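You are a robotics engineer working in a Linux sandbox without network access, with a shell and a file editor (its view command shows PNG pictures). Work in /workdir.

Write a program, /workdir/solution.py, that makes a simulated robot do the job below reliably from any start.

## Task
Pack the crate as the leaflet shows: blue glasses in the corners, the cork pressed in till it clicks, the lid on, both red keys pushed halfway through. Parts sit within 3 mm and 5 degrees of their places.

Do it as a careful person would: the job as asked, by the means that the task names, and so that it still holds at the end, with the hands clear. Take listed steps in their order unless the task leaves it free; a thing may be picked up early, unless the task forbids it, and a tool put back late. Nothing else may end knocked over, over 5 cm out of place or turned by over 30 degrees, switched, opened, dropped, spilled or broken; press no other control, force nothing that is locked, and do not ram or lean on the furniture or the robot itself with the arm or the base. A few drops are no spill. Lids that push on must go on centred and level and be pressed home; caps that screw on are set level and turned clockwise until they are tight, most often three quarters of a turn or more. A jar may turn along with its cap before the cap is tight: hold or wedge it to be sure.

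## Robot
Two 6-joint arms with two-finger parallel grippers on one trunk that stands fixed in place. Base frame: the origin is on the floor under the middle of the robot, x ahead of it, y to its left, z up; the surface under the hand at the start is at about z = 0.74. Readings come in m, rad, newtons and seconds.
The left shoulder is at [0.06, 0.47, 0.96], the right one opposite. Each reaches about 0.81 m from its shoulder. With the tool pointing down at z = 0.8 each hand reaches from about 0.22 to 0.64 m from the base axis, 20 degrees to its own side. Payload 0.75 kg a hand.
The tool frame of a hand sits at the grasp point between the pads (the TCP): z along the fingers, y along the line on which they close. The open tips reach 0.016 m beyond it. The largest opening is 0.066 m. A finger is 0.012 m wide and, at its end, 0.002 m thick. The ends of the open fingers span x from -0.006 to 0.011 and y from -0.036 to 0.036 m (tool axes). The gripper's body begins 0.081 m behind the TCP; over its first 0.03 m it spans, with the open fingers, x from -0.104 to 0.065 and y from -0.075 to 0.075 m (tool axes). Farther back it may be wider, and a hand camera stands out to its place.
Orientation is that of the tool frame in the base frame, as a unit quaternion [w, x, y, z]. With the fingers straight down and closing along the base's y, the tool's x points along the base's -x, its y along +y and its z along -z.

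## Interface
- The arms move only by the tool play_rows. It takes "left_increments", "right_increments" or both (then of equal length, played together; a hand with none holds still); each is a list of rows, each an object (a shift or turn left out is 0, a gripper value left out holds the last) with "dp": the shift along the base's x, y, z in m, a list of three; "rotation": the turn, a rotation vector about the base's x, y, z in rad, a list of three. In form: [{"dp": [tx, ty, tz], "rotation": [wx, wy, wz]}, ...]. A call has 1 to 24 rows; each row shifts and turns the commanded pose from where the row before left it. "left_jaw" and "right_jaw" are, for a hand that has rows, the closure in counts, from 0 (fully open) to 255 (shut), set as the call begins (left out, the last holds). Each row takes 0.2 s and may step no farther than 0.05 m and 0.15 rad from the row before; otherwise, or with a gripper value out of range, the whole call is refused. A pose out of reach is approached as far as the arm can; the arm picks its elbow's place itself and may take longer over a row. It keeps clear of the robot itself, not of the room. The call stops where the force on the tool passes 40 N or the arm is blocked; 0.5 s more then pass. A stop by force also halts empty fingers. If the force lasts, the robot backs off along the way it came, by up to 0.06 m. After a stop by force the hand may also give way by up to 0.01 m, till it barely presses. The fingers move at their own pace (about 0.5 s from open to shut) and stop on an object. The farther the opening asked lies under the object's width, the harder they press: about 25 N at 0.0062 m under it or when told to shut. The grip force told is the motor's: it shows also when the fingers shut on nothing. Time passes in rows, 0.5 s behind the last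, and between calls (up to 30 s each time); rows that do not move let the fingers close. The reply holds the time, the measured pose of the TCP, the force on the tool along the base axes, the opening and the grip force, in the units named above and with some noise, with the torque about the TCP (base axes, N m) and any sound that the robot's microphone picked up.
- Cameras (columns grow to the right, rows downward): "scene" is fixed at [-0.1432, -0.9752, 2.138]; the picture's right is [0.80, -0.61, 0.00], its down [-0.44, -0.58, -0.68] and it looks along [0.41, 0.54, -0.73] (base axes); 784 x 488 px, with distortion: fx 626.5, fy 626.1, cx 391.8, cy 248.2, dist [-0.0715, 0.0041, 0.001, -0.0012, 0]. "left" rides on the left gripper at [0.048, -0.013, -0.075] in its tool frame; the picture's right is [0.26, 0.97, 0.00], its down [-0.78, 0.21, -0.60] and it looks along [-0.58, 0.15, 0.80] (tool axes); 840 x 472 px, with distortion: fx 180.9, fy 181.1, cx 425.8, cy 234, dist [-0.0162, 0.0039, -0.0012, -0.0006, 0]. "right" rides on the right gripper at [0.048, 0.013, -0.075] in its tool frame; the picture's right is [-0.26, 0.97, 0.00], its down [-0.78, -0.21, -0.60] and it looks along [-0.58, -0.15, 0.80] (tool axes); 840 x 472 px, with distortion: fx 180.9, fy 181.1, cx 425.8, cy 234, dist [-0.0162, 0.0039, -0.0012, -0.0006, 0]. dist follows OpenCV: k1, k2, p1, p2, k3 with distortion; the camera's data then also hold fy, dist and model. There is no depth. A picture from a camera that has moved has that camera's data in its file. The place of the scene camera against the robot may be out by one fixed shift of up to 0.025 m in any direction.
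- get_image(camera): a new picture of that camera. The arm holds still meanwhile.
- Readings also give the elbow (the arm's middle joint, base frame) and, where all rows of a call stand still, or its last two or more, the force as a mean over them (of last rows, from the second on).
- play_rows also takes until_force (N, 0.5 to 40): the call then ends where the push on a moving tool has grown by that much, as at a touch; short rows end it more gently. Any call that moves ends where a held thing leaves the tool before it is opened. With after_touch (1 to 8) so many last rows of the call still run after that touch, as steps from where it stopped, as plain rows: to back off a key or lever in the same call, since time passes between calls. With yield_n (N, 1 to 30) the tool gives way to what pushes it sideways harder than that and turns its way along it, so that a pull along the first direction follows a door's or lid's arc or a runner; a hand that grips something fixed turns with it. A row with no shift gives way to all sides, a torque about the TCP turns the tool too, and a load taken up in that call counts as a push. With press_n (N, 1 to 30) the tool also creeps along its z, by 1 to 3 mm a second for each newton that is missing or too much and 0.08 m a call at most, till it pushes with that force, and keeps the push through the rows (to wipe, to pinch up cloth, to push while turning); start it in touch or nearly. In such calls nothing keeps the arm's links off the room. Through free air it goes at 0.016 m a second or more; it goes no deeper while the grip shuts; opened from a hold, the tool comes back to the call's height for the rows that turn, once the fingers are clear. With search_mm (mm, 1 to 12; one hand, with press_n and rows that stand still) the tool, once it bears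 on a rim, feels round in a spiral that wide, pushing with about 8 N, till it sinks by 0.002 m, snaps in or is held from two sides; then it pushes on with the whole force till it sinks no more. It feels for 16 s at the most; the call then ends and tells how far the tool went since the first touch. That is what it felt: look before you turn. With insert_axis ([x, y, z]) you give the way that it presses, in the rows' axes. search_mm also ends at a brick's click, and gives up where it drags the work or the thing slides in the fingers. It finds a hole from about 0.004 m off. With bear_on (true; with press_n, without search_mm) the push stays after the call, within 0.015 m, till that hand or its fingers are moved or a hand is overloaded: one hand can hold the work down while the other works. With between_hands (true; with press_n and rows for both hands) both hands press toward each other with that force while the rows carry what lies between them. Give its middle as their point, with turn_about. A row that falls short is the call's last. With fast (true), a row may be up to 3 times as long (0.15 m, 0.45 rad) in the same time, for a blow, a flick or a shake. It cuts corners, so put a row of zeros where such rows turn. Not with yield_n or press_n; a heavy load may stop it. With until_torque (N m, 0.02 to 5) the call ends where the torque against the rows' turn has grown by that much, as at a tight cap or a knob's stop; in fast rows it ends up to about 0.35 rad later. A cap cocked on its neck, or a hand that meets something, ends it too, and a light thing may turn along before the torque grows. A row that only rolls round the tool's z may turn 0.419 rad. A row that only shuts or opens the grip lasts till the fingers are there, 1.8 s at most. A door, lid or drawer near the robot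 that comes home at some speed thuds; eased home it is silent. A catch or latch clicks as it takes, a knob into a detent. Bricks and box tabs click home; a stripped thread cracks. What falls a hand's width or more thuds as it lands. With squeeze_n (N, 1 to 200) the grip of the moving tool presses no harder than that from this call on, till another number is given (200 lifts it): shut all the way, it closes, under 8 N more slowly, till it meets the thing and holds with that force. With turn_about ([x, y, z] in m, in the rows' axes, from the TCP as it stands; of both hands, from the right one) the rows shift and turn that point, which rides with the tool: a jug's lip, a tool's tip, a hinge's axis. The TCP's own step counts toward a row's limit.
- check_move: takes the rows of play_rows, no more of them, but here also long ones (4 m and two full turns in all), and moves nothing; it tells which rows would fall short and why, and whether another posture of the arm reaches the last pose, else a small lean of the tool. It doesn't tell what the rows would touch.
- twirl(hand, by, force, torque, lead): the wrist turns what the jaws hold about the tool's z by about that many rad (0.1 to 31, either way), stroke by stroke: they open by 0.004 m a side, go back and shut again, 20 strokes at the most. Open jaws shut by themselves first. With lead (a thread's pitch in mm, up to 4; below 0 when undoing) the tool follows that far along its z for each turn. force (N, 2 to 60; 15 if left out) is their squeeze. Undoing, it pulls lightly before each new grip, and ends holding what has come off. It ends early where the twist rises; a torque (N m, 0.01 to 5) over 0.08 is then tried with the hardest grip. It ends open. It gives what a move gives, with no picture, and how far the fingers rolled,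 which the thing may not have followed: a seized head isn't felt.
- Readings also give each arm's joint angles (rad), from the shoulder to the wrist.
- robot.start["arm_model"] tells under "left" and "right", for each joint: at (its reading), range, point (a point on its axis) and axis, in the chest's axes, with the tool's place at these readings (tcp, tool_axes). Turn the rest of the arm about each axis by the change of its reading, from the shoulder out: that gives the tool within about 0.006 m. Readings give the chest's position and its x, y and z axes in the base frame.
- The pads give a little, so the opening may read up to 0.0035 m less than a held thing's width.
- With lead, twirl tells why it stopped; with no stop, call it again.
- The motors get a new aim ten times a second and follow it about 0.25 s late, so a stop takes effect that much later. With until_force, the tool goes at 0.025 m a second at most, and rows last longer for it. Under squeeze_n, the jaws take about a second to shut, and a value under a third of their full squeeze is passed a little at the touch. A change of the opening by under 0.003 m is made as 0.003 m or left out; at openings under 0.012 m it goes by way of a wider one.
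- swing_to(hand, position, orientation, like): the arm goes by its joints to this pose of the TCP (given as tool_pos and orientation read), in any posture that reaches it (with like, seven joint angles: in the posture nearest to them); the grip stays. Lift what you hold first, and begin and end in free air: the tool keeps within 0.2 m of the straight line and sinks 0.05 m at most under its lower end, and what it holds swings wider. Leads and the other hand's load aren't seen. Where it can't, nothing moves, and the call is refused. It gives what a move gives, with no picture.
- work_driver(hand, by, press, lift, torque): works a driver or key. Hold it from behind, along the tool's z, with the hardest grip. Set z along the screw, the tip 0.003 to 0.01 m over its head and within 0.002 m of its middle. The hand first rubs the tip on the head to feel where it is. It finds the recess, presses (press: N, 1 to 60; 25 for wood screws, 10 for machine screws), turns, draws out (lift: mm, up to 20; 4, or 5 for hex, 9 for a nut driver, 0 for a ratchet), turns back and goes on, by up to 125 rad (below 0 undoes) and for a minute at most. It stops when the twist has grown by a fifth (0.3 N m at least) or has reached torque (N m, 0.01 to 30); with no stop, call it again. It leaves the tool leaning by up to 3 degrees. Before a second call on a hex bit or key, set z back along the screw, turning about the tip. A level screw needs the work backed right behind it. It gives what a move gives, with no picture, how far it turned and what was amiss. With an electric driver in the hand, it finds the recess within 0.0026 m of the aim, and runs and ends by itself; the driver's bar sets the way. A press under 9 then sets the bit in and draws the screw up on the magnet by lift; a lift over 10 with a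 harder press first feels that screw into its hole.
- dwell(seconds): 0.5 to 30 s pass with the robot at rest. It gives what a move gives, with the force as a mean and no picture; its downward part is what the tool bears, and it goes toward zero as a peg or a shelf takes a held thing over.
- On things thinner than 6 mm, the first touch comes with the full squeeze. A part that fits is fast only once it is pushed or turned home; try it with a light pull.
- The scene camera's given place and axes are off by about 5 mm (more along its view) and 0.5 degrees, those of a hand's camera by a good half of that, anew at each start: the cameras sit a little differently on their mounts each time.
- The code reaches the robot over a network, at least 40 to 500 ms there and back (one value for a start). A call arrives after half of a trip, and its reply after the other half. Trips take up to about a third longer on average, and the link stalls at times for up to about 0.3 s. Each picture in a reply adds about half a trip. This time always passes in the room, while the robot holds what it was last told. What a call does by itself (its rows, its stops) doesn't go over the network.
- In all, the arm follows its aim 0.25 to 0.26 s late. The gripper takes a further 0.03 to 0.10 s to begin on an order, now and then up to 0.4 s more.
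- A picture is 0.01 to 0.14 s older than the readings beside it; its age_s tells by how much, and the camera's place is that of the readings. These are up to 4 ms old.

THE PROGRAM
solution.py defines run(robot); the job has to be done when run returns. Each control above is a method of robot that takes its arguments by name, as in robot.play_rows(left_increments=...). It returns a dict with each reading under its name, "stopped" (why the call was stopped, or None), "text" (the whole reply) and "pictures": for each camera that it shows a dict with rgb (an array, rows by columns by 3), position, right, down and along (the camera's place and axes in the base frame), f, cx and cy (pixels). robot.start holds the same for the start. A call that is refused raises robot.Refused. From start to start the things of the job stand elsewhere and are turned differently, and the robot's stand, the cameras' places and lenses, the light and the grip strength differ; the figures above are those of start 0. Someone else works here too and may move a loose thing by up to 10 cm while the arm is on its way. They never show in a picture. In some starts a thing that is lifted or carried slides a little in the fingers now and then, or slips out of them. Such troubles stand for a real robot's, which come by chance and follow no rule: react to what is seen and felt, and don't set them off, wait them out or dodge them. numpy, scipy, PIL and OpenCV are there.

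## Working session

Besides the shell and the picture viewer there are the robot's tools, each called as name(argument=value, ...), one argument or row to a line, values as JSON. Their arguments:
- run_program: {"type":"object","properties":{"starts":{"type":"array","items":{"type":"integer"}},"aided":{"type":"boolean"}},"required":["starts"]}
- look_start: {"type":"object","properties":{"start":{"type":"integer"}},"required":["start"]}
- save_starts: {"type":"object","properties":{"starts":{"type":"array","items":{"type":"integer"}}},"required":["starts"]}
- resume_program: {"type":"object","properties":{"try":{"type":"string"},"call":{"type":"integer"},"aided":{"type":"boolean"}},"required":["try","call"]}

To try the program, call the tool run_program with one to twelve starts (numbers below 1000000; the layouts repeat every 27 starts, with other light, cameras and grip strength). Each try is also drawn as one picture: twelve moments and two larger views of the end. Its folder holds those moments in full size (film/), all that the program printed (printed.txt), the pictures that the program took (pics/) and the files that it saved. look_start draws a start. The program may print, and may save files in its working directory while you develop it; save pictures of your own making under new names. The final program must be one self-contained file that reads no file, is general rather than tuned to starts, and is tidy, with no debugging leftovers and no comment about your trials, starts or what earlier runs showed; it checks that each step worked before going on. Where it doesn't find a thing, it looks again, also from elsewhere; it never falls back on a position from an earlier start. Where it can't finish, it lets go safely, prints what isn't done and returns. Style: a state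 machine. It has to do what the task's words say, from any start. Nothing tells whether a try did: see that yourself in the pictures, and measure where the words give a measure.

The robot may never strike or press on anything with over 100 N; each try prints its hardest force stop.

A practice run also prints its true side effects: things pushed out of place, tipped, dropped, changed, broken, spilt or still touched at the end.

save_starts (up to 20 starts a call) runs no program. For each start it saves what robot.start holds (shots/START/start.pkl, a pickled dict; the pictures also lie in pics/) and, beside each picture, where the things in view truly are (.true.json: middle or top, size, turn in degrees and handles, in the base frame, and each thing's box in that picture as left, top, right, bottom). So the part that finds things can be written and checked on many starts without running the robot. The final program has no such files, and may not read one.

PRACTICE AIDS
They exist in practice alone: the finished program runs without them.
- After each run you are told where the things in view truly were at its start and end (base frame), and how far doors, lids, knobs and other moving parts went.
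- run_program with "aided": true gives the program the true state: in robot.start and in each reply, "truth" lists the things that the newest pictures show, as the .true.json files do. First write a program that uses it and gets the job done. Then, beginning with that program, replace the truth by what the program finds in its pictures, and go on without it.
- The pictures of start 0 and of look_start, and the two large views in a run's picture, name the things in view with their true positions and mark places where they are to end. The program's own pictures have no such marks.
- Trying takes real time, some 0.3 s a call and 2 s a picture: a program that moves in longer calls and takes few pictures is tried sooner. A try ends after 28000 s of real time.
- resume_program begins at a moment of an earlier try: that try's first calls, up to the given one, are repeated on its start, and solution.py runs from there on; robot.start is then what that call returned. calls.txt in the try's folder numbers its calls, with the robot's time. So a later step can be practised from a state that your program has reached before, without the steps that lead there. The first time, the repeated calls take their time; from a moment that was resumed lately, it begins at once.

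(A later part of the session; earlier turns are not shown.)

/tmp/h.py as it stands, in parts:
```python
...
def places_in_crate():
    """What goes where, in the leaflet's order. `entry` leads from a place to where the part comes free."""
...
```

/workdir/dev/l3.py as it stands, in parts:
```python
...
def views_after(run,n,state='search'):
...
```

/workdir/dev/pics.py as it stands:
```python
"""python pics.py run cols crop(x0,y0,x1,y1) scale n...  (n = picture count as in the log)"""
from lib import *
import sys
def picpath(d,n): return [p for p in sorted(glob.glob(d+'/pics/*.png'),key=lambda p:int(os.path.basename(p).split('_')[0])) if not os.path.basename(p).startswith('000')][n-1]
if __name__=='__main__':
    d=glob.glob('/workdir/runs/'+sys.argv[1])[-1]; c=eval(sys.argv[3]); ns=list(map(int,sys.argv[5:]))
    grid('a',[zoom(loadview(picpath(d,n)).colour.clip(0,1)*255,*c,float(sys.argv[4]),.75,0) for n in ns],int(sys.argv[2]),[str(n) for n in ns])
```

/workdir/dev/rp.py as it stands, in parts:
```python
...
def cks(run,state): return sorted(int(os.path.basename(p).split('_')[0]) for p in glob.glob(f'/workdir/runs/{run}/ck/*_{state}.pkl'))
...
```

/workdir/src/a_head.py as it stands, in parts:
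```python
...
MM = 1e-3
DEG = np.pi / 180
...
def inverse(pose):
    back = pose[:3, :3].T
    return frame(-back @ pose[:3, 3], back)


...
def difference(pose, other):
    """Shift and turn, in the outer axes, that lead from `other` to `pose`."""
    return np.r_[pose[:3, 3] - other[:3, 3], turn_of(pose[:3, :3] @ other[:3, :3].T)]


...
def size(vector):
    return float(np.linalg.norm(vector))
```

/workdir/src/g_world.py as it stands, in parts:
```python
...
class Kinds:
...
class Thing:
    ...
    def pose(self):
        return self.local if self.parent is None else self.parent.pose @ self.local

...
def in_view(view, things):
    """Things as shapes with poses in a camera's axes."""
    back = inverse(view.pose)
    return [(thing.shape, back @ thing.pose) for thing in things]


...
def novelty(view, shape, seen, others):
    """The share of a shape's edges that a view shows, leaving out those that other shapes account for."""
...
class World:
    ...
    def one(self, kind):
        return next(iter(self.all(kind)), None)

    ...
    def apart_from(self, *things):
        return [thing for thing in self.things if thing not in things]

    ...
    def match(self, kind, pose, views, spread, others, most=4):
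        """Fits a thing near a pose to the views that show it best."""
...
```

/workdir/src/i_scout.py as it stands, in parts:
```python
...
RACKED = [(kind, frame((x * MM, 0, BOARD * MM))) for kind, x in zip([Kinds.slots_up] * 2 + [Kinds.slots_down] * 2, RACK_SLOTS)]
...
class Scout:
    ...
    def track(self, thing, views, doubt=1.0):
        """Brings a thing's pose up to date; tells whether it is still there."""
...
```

```bash
cd /workdir; for s in 173 175 176; do echo == $s; grep -v "not done\|sight\|crate \(left\|right\)" runs/022_start$s/log.txt | awk '/INJECT/{f=1} f' | grep -v "track \(blue\|orange\|key\|lid\|cork\|flask\)" | cut -c1-230 | head -32; done
```

```text
== 173
 102  29  246 INJECT drop divider with its slots up [520.1 224.8 918.3]
 104  29  250 trouble: injected slip
 112  31  264   track rack 0.76 tint 0.92 1029 [-1.5 -0.3 -0.0] [0.0 0.1 -0.0]
 112  31  264 found divider with its slots up 0.6 1.0 [538.6 300.0 767.3] 3
 112  31  264 take divider with its slots up left 0.8 [538.6 300.0 767.3] lean 3 stretch 0.495 to [344.0 2.1 747.5]
 115  32  271   track rack 0.7 tint 0.8 637 [-0.5 0.1 -0.3] [-0.0 -0.3 -0.2]
 117  33  274   track rack 0.6 tint 0.72 1308 [0.5 0.1 0.4] [0.2 0.1 0.3]
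 123  33  284   shut [0.4 -0.2 -0.8 0.5 0.3 -0.1] opening 0.0 [0.7 -0.5 1.5]
 124  33  286 trouble: the fingers missed the divider with its slots up
 132  35  302   track rack 0.78 tint 1.0 1113 [0.6 -0.4 0.0] [0.0 0.1 -0.1]
 132  35  302 found divider with its slots up 0.63 1.0 [540.0 313.1 758.2] 5
 149  43  336   track crate 0.18 tint 0.78 1121 [-8.0 -21.1 5.0] [-0.6 1.7 -2.4]
 149  43  336   track rack 0.74 tint 0.99 2318 [-0.1 -0.0 -0.4] [0.0 -0.0 0.0]
 149  43  336 refind crate [72.6 72.6 72.6 56.1 56.1] [289.7 -47.7 740.6]
 152  44  351   track crate 0.78 tint 1.0 304 [0.1 0.2 0.5] [0.0 0.2 -0.0]
 154  45  354   track crate 0.79 tint 1.0 593 [-0.1 0.1 0.1] [-0.0 -0.1 0.0]
 158  45  361   shut [-1.3 0.0 0.1 -0.0 -0.2 0.2] opening 8.8 [-1.7 -1.3 6.4]
 165  46  373   track crate 0.79 tint 0.98 429 [1.1 -0.5 0.3] [-0.0 -0.1 0.2]
 165  46  373 take divider with its slots up left 3.7 [539.9 313.1 757.8] lean 5 stretch 0.489 to [342.5 -1.3 747.5]
 169  47  385   track rack 0.7 tint 0.88 630 [0.1 0.9 -0.1] [-0.1 0.1 -0.2]
 171  48  388   track rack 0.66 tint 0.9 1272 [0.1 -0.1 0.6] [-0.0 -0.1 0.1]
 175  48  395   shut [0.1 -0.8 1.1 -0.1 0.0 0.2] opening 16.0 [-1.9 -0.2 5.0]
 176  48  398 trouble: the fingers missed the divider with its slots up
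 186  50  420   track rack 0.75 tint 0.99 1143 [-1.7 -0.3 0.4] [0.0 -0.0 0.1]
 186  50  420 found divider with its slots up 0.76 1.0 [495.5 228.5 751.7] 92
 203  58  460   track crate 0.76 tint 0.96 1001 [-0.5 -0.3 0.7] [-0.0 0.0 0.0]
 203  58  460   track rack 0.76 tint 0.99 1943 [0.1 0.1 -0.5] [-0.1 -0.1 -0.0]
 203  58  460   track divider with its slots up 0.74 0.55 tint 1.0 289 [-0.4 0.1 -2.2] [-0.3 2.5 0.2]
 203  58  460 take divider with its slots up left 2.2 [572.1 304.0 769.0] lean 0 stretch 0.537 to [342.0 -1.6 748.2]
 207  59  477   track rack 0.74 tint 0.9 654 [-0.2 0.3 -0.2] [0.1 -0.0 -0.1]
 209  60  480   track rack 0.72 tint 0.86 1396 [0.2 0.0 0.1] [-0.1 -0.1 -0.0]
 215  60  490   shut [1.1 -0.3 -2.3 0.6 -0.5 -0.2] opening 2.0 [0.4 0.1 4.9]
== 175
 144  39  296 INJECT drop divider with its slots up [304.4 -0.2 917.0]
 146  39  299 trouble: injected slip
 158  43  323   track crate 0.77 tint 0.98 1841 [-0.1 -0.4 -0.3] [-0.0 0.0 -0.2]
 158  43  323 found divider with its slots up 0.62 1.0 [307.5 -0.4 771.8] 1
 158  43  323 take divider with its slots up left 0.0 [307.5 -0.4 771.8] lean 1 stretch 0.539 to [291.1 -1.4 747.2]
 162  44  336   track crate 0.72 tint 0.91 578 [-0.3 0.7 -0.2] [0.1 -0.2 0.1]
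 164  45  338   track crate 0.66 tint 0.89 1206 [0.4 0.0 0.2] [0.1 -0.2 -0.0]
 167  45  342   shut [-1.3 -0.1 1.1 -0.1 -0.2 0.4] opening 2.1 [1.4 -1.3 4.2]
 173  45  356   watcher True [459.1 -68.2 890.1] [0.1 0.6 -0.8]
 175  47  356   compare 38/88 57/442 83/12 76/293 [4.3 -1.4 7.6 -2.8 0.3 2.1] [-0.2 -0.4 -0.3 -0.1 0.3 -0.1] [-0.0 0.2 -1.2 0.2 -0.1 -0.0]
 175  47  356   compare 38/94 57/441 76/13 76/293 [-9.7 -3.1 8.4 -0.1 0.3 2.6] [-0.2 -0.4 -0.3 -0.1 0.3 -0.1] [-0.0 0.2 -1.2 0.2 -0.0 -0.0]
 175  47  356   compare 30/98 57/450 82/13 76/293 [-14.8 -0.6 7.0 -2.6 -0.2 -0.6] [-0.2 -0.4 -0.2 -0.1 0.3 -0.1] [-0.0 0.1 -1.1 0.2 -0.0 -0.0]
 175  47  356 trouble: the divider with its slots up does not show in the fingers
 181  49  371   track crate 0.79 tint 0.97 914 [-0.1 -0.6 0.6] [-0.2 0.4 -0.2]
 189  53  387   track crate 0.78 tint 0.97 1522 [0.2 -0.0 -0.4] [0.2 -0.0 0.1]
 192  53  404   watcher True [459.1 -68.8 888.2] [0.1 0.6 -0.8]
 194  55  404   compare 39/90 57/436 82/11 78/292 [-4.2 -1.4 9.9 -2.9 0.7 2.1] [-0.7 0.4 -0.4 -0.0 -0.1 0.0] [0.1 0.1 -1.2 0.1 -0.2 -0.0]
 194  55  404   compare 62/93 57/448 83/10 78/292 [-5.7 -0.2 9.1 -9.6 0.6 2.6] [-0.7 0.4 -0.4 -0.0 -0.1 0.0] [0.1 0.1 -1.2 0.1 -0.1 -0.0]
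 197  57  407   compare 58/96 71/433 23/60 79/238 [0.2 -0.0 -0.7 0.1 -0.4 -0.1] [0.2 -0.2 -0.2 0.2 -0.2 0.1] [0.3 -0.2 -0.8 0.2 -0.0 0.1]
 197  57  407   compare 58/96 71/433 23/60 79/238 [0.3 -0.1 -0.7 0.1 -0.6 -0.1] [0.2 -0.2 -0.2 0.2 -0.2 0.1] [0.3 -0.2 -0.8 0.2 -0.0 0.1]
 197  57  407   compare 62/96 71/435 31/67 79/235 [-7.9 0.6 6.0 0.6 -12.5 2.1] [0.2 -0.2 -0.2 0.2 -0.2 0.1] [0.3 -0.2 -0.7 0.2 -0.0 0.1]
 197  57  407 trouble: the divider with its slots up does not show in the fingers
 205  59  427   track crate 0.79 tint 0.97 1000 [0.4 -0.9 0.0] [-0.0 0.1 -0.1]
 213  63  442   track crate 0.79 tint 0.95 1592 [-0.0 0.1 0.2] [-0.0 -0.0 -0.0]
 213  63  442 trouble: the divider with its slots up is out of reach
 223  67  462   track crate 0.78 tint 0.98 611 [0.4 -0.0 -0.6] [0.0 -0.1 0.1]
 223  67  462 trouble: the divider with its slots up is out of reach
 232  71  480   track crate 0.8 tint 0.95 678 [-0.1 0.7 0.9] [0.1 -0.1 -0.0]
 232  71  480 trouble: the divider with its slots up is out of reach
 241  75  498   track crate 0.81 tint 0.96 561 [0.0 -0.1 -0.6] [0.1 0.1 0.0]
 241  75  498 trouble: the divider with its slots up is out of reach
 250  79  517   track crate 0.8 tint 0.96 875 [-0.2 0.1 0.3] [-0.1 0.0 0.1]
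== 176
  79  26  177 INJECT drop divider with its slots up [526.2 292.1 916.7]
  81  26  180 trouble: injected slip
  88  28  192   track rack 0.75 tint 1.0 1095 [-0.3 -1.1 -0.1] [0.3 0.1 -0.1]
  88  28  192 found divider with its slots up 0.65 1.0 [523.7 306.7 768.4] 1
  88  28  192 take divider with its slots up left 0.7 [523.7 306.7 768.4] lean 1 stretch 0.491 to [343.0 1.7 747.5]
  91  29  200   track rack 0.71 tint 0.92 572 [-0.4 0.8 0.1] [-0.2 0.1 -0.1]
  93  30  202   track rack 0.59 tint 0.91 1247 [-0.6 1.3 0.1] [-0.3 -0.2 0.2]
  98  30  210   shut [-1.4 -0.4 0.6 -0.0 0.2 0.2] opening 0.0 [1.4 -0.4 1.7]
  99  30  212 trouble: the fingers missed the divider with its slots up
 108  32  227   track rack 0.8 tint 1.0 1103 [1.0 -1.8 -0.2] [0.4 0.1 -0.2]
 108  32  227 found divider with its slots up 0.63 1.0 [516.6 313.9 759.6] 4
 125  40  258   track crate 0.71 tint 0.81 972 [0.1 -0.2 -0.6] [0.0 0.0 0.0]
 125  40  258   track rack 0.75 tint 0.99 2216 [-0.0 -0.4 -0.6] [0.1 0.0 0.1]
 125  40  258 take divider with its slots up left 0.3 [560.4 297.1 769.7] lean 0 stretch 0.525 to [343.1 1.5 746.9]
 129  41  274   track rack 0.71 tint 0.97 677 [0.5 0.6 0.1] [-0.2 -0.1 0.0]
 131  42  276   track rack 0.68 tint 0.96 1387 [-0.3 0.3 0.6] [0.0 0.1 0.1]
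 136  42  284   shut [-0.3 0.3 -0.4 0.1 -0.2 0.5] opening 2.2 [0.4 1.1 6.4]
 142  42  304   watcher True [450.3 -105.4 889.3] [-0.5 0.3 -0.8]
 144  44  304   compare 84/84 80/247 84/96 67/350 [-0.7 -0.1 -0.3 -0.5 -0.2 0.0] [-0.4 0.0 0.0 0.1 -0.2 -0.1] [-0.4 -0.2 -0.8 -0.1 -0.3 -0.1]
 147  46  307   compare 83/84 74/211 78/89 68/243 [-0.1 0.0 0.0 0.0 0.2 -0.1] [0.2 0.4 -0.4 0.0 -0.1 0.1] [-0.0 0.3 -0.4 -0.1 0.1 0.1]
 151  46  313   brink [0.6 -0.5 -1.3 -0.1 0.3 0.0] [-2.0 1.5 1.6]
 157  48  318   compare 82/84 70/187 78/79 70/258 [0.1 -0.1 -0.3 0.0 0.3 -0.0] [-0.0 0.3 -0.5 0.1 -0.2 0.1] [0.1 0.7 -0.6 0.0 0.0 0.2]
 157  48  318   probe [-0.3 -0.1 0.1 0.5 0.6 0.0] [-2.2 5.3 0.2]
 158  48  321   seated [0.7 0.1 0.6 0.2 0.1 -0.1] [0.8 -1.8 0.4] 1.9
 162  50  324   compare 79/160 72/211 77/71 71/269 [0.6 -0.0 -0.5 0.2 0.0 -0.1] [0.8 0.0 -0.6 0.2 -0.1 -0.0] [0.3 0.8 -0.5 0.1 0.2 0.2]
 162  50  324   check0 divider with its slots up True [-0.3 -0.1 0.0 0.0 0.1 -0.1]
 162  50  324   check divider with its slots up True [-0.3 -0.1 0.0 0.0 0.1 -0.1]
 162  50  324   TRUE card divider [27.0 -1.0 29.0] yaw 0.0 tilt 0 crate [-2.1 -2.3 -0.1]
 162  50  324 trouble: the divider with its slots up is out of reach
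 186  58  372   track crate 0.71 tint 0.8 1108 [-0.7 -1.3 -0.6] [0.0 0.1 -0.1]
 186  58  372   track rack 0.7 tint 0.99 1460 [0.4 -0.8 -1.4] [-0.0 -0.6 -0.4]
 186  58  372 trouble: the divider with its slots up is out of reach
```

```bash
cd /workdir/dev; python pics.py 022_start175 2 150,0,690,330 1.3 41 45 46 47
```

```text
(no output)
```

View /workdir/v/a.png

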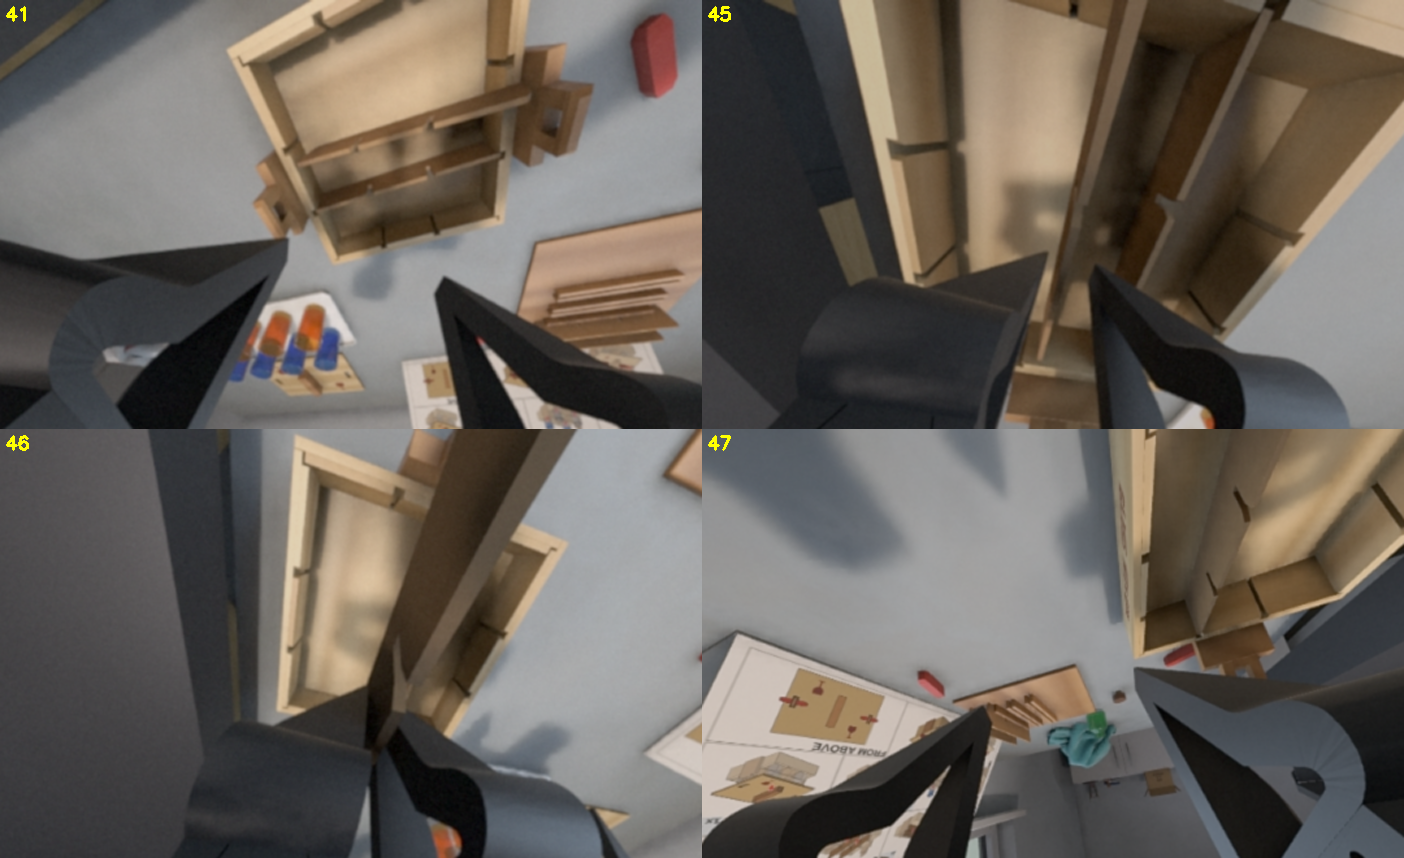

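```bash
cd /workdir/dev; cat > d5.py <<'EOF'
from l3 import *
runs=[os.path.basename(d) for d in sorted(glob.glob('/workdir/runs/0[12]?_start*')) if os.path.basename(d)>'019']
E=[(r,n) for r in runs for n in cks(r,'search')[:2]]
for run,n in E[int(sys.argv[1])::2]:
    try: job,robot,views=views_after(run,n)
    except Exception as e: continue
    if not views: continue
    w=job.world; w.things=[t for t in w.things if not isinstance(t.parent,Arm)]; rack=w.one(Kinds.rack); crate=job.crate
    for base in (rack,crate):
        if not job.scout.track(base,views,1.5): continue
        slots=RACKED if base is rack else [(p.kind,p.pose) for p in places_in_crate()[:4]]
        out=[]
        for kind,slot in slots:
            there=[t for t in w.things if t.parent is base and t.kind is kind and size(t.local[:3,3]-slot[:3,3])<.003]
            keep=w.things; w.things=w.apart_from(*there)
            m=w.match(kind,base.pose@slot,views,kind.spread/2,w.things); d=difference(m.pose,base.pose@slot)
            nov=np.mean([novelty(v,kind.shape,inverse(v.pose)@m.pose,in_view(v,w.things)) for v in m.views[:2]]) if m.views else 0
            out.append('%s %.2f %.2f n%3d d%2.0f a%2.0f'%('T' if there else '-',m.support,nov,m.count,size(d[:3])/MM,size(d[3:])/DEG)); w.things=keep
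        if base is rack or len(job.todo)>12: print(run[1:3],run[9:].rjust(3),str(n).rjust(3),base.kind.name[:4],*out,sep=' | ')
EOF
(python d5.py 0 > /tmp/a0.txt & python d5.py 1 > /tmp/a1.txt; wait); sort -k7,7 /tmp/a0.txt /tmp/a1.txt | head -70
```

```text
19 |  64 |  67 | crat | - 0.34 0.37 n103 d 2 a 0 | - 0.07 0.00 n212 d 1 a 0 | - 0.14 0.13 n185 d15 a 4 | - 0.12 0.07 n191 d10 a 4
19 |  66 |  65 | crat | - 0.40 0.49 n105 d 4 a 1 | - 0.15 0.03 n213 d 6 a 4 | - 0.20 0.18 n173 d11 a 5 | - 0.19 0.21 n169 d13 a 2
19 |  67 |  51 | crat | - 0.34 0.29 n180 d 8 a 2 | - 0.20 0.17 n212 d 3 a 1 | - 0.22 0.22 n130 d12 a 1 | - 0.09 0.10 n218 d 8 a 2
19 |  67 | 112 | crat | - 0.28 0.37 n274 d13 a 2 | - 0.11 0.04 n276 d 2 a 2 | - 0.12 0.11 n276 d 5 a 2 | - 0.12 0.15 n311 d 4 a 1
19 |  78 | 308 | crat | T 0.86 0.86 n  3 d 0 a 0 | T 0.00 0.00 n  0 d 0 a 0 | T 0.00 0.00 n  0 d 0 a 0 | T 0.00 0.00 n  0 d 0 a 0
19 |  87 |  87 | crat | - 0.32 0.34 n124 d 3 a 1 | - 0.11 0.02 n195 d 1 a 0 | - 0.13 0.11 n194 d16 a 3 | - 0.13 0.09 n188 d 8 a 4
19 |  88 |  46 | crat | - 0.30 0.31 n149 d10 a 5 | - 0.19 0.21 n229 d 8 a 4 | - 0.18 0.20 n140 d13 a 3 | - 0.08 0.12 n208 d 6 a 4
19 |  88 |  86 | crat | - 0.27 0.38 n263 d 8 a 1 | - 0.09 0.02 n286 d 2 a 2 | - 0.13 0.08 n295 d 2 a 1 | - 0.12 0.10 n337 d 8 a 1
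21 | 142 |  89 | crat | - 0.36 0.44 n128 d 3 a 2 | - 0.13 0.04 n173 d 3 a 1 | - 0.18 0.19 n183 d14 a 3 | - 0.16 0.10 n208 d 6 a 2
22 | 170 | 177 | crat | - 0.19 0.20 n 48 d 8 a 3 | - 0.23 0.23 n 44 d 8 a 1 | - 0.32 0.15 n 41 d12 a 2 | - 0.13 0.12 n 68 d 6 a 3
22 | 171 | 136 | crat | - 0.27 0.21 n303 d 5 a 3 | - 0.19 0.12 n321 d 8 a 5 | - 0.16 0.21 n266 d 9 a 3 | - 0.20 0.16 n276 d 9 a 4
22 | 171 | 190 | crat | - 0.34 0.29 n102 d 5 a 4 | - 0.29 0.14 n201 d 9 a 5 | - 0.24 0.15 n175 d 8 a 3 | - 0.21 0.26 n196 d 9 a 5
22 | 172 |  85 | crat | - 0.27 0.37 n138 d 4 a 2 | - 0.13 0.02 n252 d 7 a 2 | - 0.14 0.12 n220 d15 a 6 | - 0.15 0.11 n180 d 6 a 1
22 | 175 | 147 | crat | T 0.79 0.78 n312 d 0 a 0 | - 0.49 0.39 n323 d13 a 3 | - 0.24 0.21 n267 d 3 a 1 | - 0.21 0.22 n354 d 5 a 1
22 | 175 | 175 | crat | T 0.79 0.76 n224 d 2 a 0 | - 0.17 0.11 n203 d 8 a 6 | - 0.14 0.13 n269 d 6 a 4 | - 0.21 0.13 n218 d 5 a 1
22 | 176 |  82 | crat | - 0.06 0.04 n 28 d 0 a 1 | - 0.23 0.10 n 11 d 5 a 1 | - 0.09 0.11 n 17 d 5 a 0 | - 0.19 0.09 n 24 d 0 a 1
22 | 176 | 101 | crat | - 0.26 0.34 n137 d 4 a 2 | - 0.19 0.02 n243 d 4 a 1 | - 0.14 0.05 n164 d 4 a 0 | - 0.14 0.15 n204 d15 a 1
22 | 177 | 130 | crat | - 0.39 0.49 n103 d 3 a 1 | - 0.20 0.05 n240 d 2 a 0 | - 0.16 0.16 n191 d16 a 5 | - 0.16 0.15 n204 d15 a 5
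22 | 179 |  85 | crat | - 0.23 0.29 n244 d 5 a 1 | - 0.13 0.09 n268 d 4 a 2 | - 0.07 0.08 n238 d 3 a 4 | - 0.07 0.04 n283 d 6 a 4
19 |  54 |  64 | rack | T 0.78 0.62 n242 d 2 a 1 | T 0.74 0.60 n201 d 2 a 1 | T 0.78 0.67 n181 d 0 a 1 | T 0.77 0.66 n179 d 1 a 1
19 |  54 | 590 | rack | - 0.63 0.36 n 66 d 4 a 2 | - 0.60 0.36 n 69 d 6 a 0 | - 0.41 0.20 n 85 d 9 a 7 | - 0.39 0.21 n 78 d 6 a 0
19 |  64 |  67 | rack | T 0.69 0.48 n259 d 2 a 1 | T 0.71 0.53 n232 d 2 a 2 | T 0.71 0.66 n192 d 1 a 2 | T 0.74 0.69 n167 d 2 a 1
19 |  64 | 868 | rack | - 0.53 0.23 n220 d12 a 2 | - 0.40 0.13 n239 d10 a 2 | - 0.40 0.19 n264 d11 a 2 | - 0.36 0.19 n227 d10 a 3
19 |  66 |  65 | rack | T 0.80 0.50 n205 d 3 a 1 | T 0.79 0.42 n183 d 1 a 1 | T 0.77 0.43 n150 d 2 a 1 | T 0.77 0.81 n151 d 2 a 2
19 |  66 | 288 | rack | - 0.56 0.14 n186 d 7 a 1 | - 0.54 0.16 n186 d11 a 0 | - 0.47 0.11 n170 d 7 a 4 | - 0.46 0.24 n180 d10 a 2
19 |  67 |  51 | rack | T 0.76 0.72 n145 d 1 a 1 | T 0.76 0.58 n 98 d 1 a 1 | T 0.70 0.45 n 99 d 4 a 1 | T 0.79 0.68 n101 d 2 a 0
19 |  67 | 112 | rack | T 0.71 0.42 n 86 d 2 a 0 | T 0.72 0.61 n 83 d 1 a 1 | T 0.78 0.61 n 57 d 2 a 1 | T 0.83 0.85 n 44 d 2 a 1
19 |  71 | 282 | rack | - 0.54 0.32 n134 d 5 a 3 | - 0.56 0.24 n114 d 3 a 1 | - 0.42 0.10 n 79 d 4 a 3 | - 0.48 0.29 n 62 d 9 a 3
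19 |  71 | 293 | rack | - 0.39 0.22 n182 d 5 a 2 | - 0.41 0.17 n229 d 8 a 3 | - 0.37 0.19 n241 d15 a 3 | - 0.41 0.18 n229 d13 a 1
19 |  78 | 308 | rack | - 0.52 0.24 n123 d 9 a 3 | - 0.51 0.18 n 97 d10 a 2 | - 0.52 0.21 n130 d14 a 2 | - 0.52 0.20 n119 d10 a 2
19 |  87 |  87 | rack | T 0.77 0.56 n238 d 1 a 2 | T 0.77 0.67 n226 d 1 a 1 | T 0.78 0.65 n181 d 1 a 0 | T 0.74 0.77 n141 d 0 a 0
19 |  87 | 786 | rack | - 0.52 0.16 n199 d 8 a 1 | - 0.51 0.15 n305 d10 a 4 | - 0.49 0.16 n251 d15 a 1 | - 0.41 0.12 n217 d10 a 3
19 |  88 |  46 | rack | T 0.72 0.60 n148 d 0 a 1 | T 0.70 0.35 n128 d 1 a 0 | T 0.76 0.46 n 99 d 0 a 1 | T 0.67 0.67 n 91 d 2 a 1
19 |  88 |  86 | rack | T 0.71 0.57 n115 d 1 a 1 | T 0.68 0.45 n 97 d 2 a 1 | T 0.78 0.51 n 64 d 1 a 1 | T 0.72 0.77 n 54 d 2 a 1
21 | 130 | 692 | rack | - 0.58 0.31 n 67 d 5 a 1 | - 0.68 0.19 n 51 d 8 a 2 | - 0.43 0.24 n 43 d 2 a 1 | - 0.37 0.32 n 43 d 2 a 0
21 | 133 | 360 | rack | - 0.58 0.36 n 12 d 4 a 2 | - 0.41 0.31 n 30 d 6 a 2 | - 0.48 0.17 n 77 d 6 a 7 | - 0.43 0.26 n 88 d15 a 1
21 | 133 | 492 | rack | - 0.59 0.12 n212 d 5 a 1 | - 0.41 0.10 n186 d 9 a 2 | - 0.44 0.11 n152 d 2 a 2 | - 0.48 0.18 n224 d 8 a 1
21 | 142 |  89 | rack | T 0.81 0.51 n260 d 1 a 0 | T 0.77 0.66 n247 d 1 a 0 | T 0.78 0.56 n221 d 1 a 1 | T 0.77 0.76 n198 d 0 a 1
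21 | 161 | 526 | rack | - 0.66 0.47 n 21 d 6 a 3 | - 0.56 0.34 n  8 d 1 a 1 | - 0.00 0.00 n  0 d 0 a 0 | - 0.00 0.00 n  0 d 0 a 0
21 | 161 | 532 | rack | - 0.54 0.09 n195 d10 a 1 | - 0.42 0.09 n232 d 7 a 1 | - 0.46 0.17 n221 d 9 a 1 | - 0.37 0.11 n211 d11 a 1
22 | 161 |  90 | rack | T 0.78 0.62 n 39 d 1 a 0 | T 0.66 0.50 n 40 d 4 a 0 | T 0.79 0.52 n 34 d 2 a 0 | T 0.81 0.70 n 35 d 1 a 0
22 | 170 |  82 | rack | T 0.70 0.50 n 59 d 2 a 0 | T 0.73 0.43 n 57 d 1 a 1 | T 0.82 0.53 n 35 d 0 a 1 | T 0.83 0.53 n 37 d 0 a 0
22 | 170 | 177 | rack | T 0.79 0.58 n106 d 1 a 0 | T 0.79 0.68 n 94 d 0 a 0 | T 0.80 0.63 n 71 d 0 a 1 | T 0.63 0.64 n 46 d 2 a 1
22 | 171 | 136 | rack | T 0.84 0.64 n253 d 1 a 1 | T 0.80 0.60 n204 d 0 a 1 | T 0.84 0.62 n188 d 1 a 1 | T 0.81 0.79 n186 d 1 a 1
22 | 171 | 190 | rack | T 0.81 0.62 n229 d 1 a 1 | T 0.79 0.50 n232 d 0 a 1 | T 0.82 0.69 n203 d 1 a 1 | T 0.80 0.73 n193 d 1 a 1
22 | 172 |  85 | rack | T 0.71 0.57 n292 d 2 a 1 | T 0.71 0.57 n267 d 1 a 2 | T 0.72 0.62 n233 d 1 a 2 | T 0.68 0.67 n207 d 2 a 1
22 | 173 | 105 | rack | - 0.54 0.15 n117 d 5 a 1 | T 0.79 0.56 n134 d 1 a 0 | T 0.79 0.63 n142 d 1 a 1 | T 0.76 0.74 n116 d 0 a 0
22 | 173 | 126 | rack | - 0.33 0.11 n264 d12 a 3 | T 0.76 0.58 n290 d 0 a 0 | T 0.78 0.55 n273 d 0 a 0 | T 0.72 0.70 n259 d 0 a 0
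22 | 175 | 147 | rack | - 0.53 0.26 n 96 d12 a 0 | - 0.49 0.23 n 87 d 3 a 4 | T 0.79 0.63 n 69 d 1 a 0 | T 0.85 0.85 n 45 d 1 a 0
22 | 175 | 175 | rack | - 0.61 0.24 n111 d 3 a 3 | - 0.56 0.26 n108 d 3 a 2 | T 0.80 0.61 n108 d 1 a 0 | T 0.84 0.86 n 91 d 1 a 0
22 | 176 |  82 | rack | - 0.67 0.28 n150 d 3 a 1 | T 0.77 0.58 n147 d 1 a 1 | T 0.81 0.66 n141 d 1 a 0 | T 0.79 0.77 n130 d 1 a 1
22 | 176 | 101 | rack | - 0.48 0.14 n263 d 3 a 4 | T 0.79 0.57 n281 d 1 a 1 | T 0.81 0.57 n262 d 1 a 0 | T 0.79 0.78 n256 d 0 a 1
22 | 177 |  84 | rack | T 0.81 0.58 n248 d 1 a 0 | T 0.81 0.53 n206 d 1 a 0 | T 0.82 0.63 n206 d 0 a 0 | T 0.82 0.82 n195 d 0 a 0
22 | 177 | 130 | rack | T 0.80 0.61 n231 d 1 a 0 | T 0.79 0.58 n233 d 1 a 1 | T 0.80 0.68 n212 d 1 a 1 | T 0.80 0.78 n190 d 1 a 1
22 | 178 |  82 | rack | T 0.75 0.61 n 39 d 0 a 1 | T 0.66 0.51 n 84 d 1 a 1 | T 0.69 0.55 n102 d 4 a 1 | T 0.69 0.60 n101 d 2 a 0
22 | 179 |  85 | rack | T 0.70 0.55 n 98 d 1 a 0 | T 0.69 0.54 n 78 d 0 a 0 | T 0.80 0.58 n 72 d 1 a 0 | T 0.80 0.69 n 65 d 1 a 0
```

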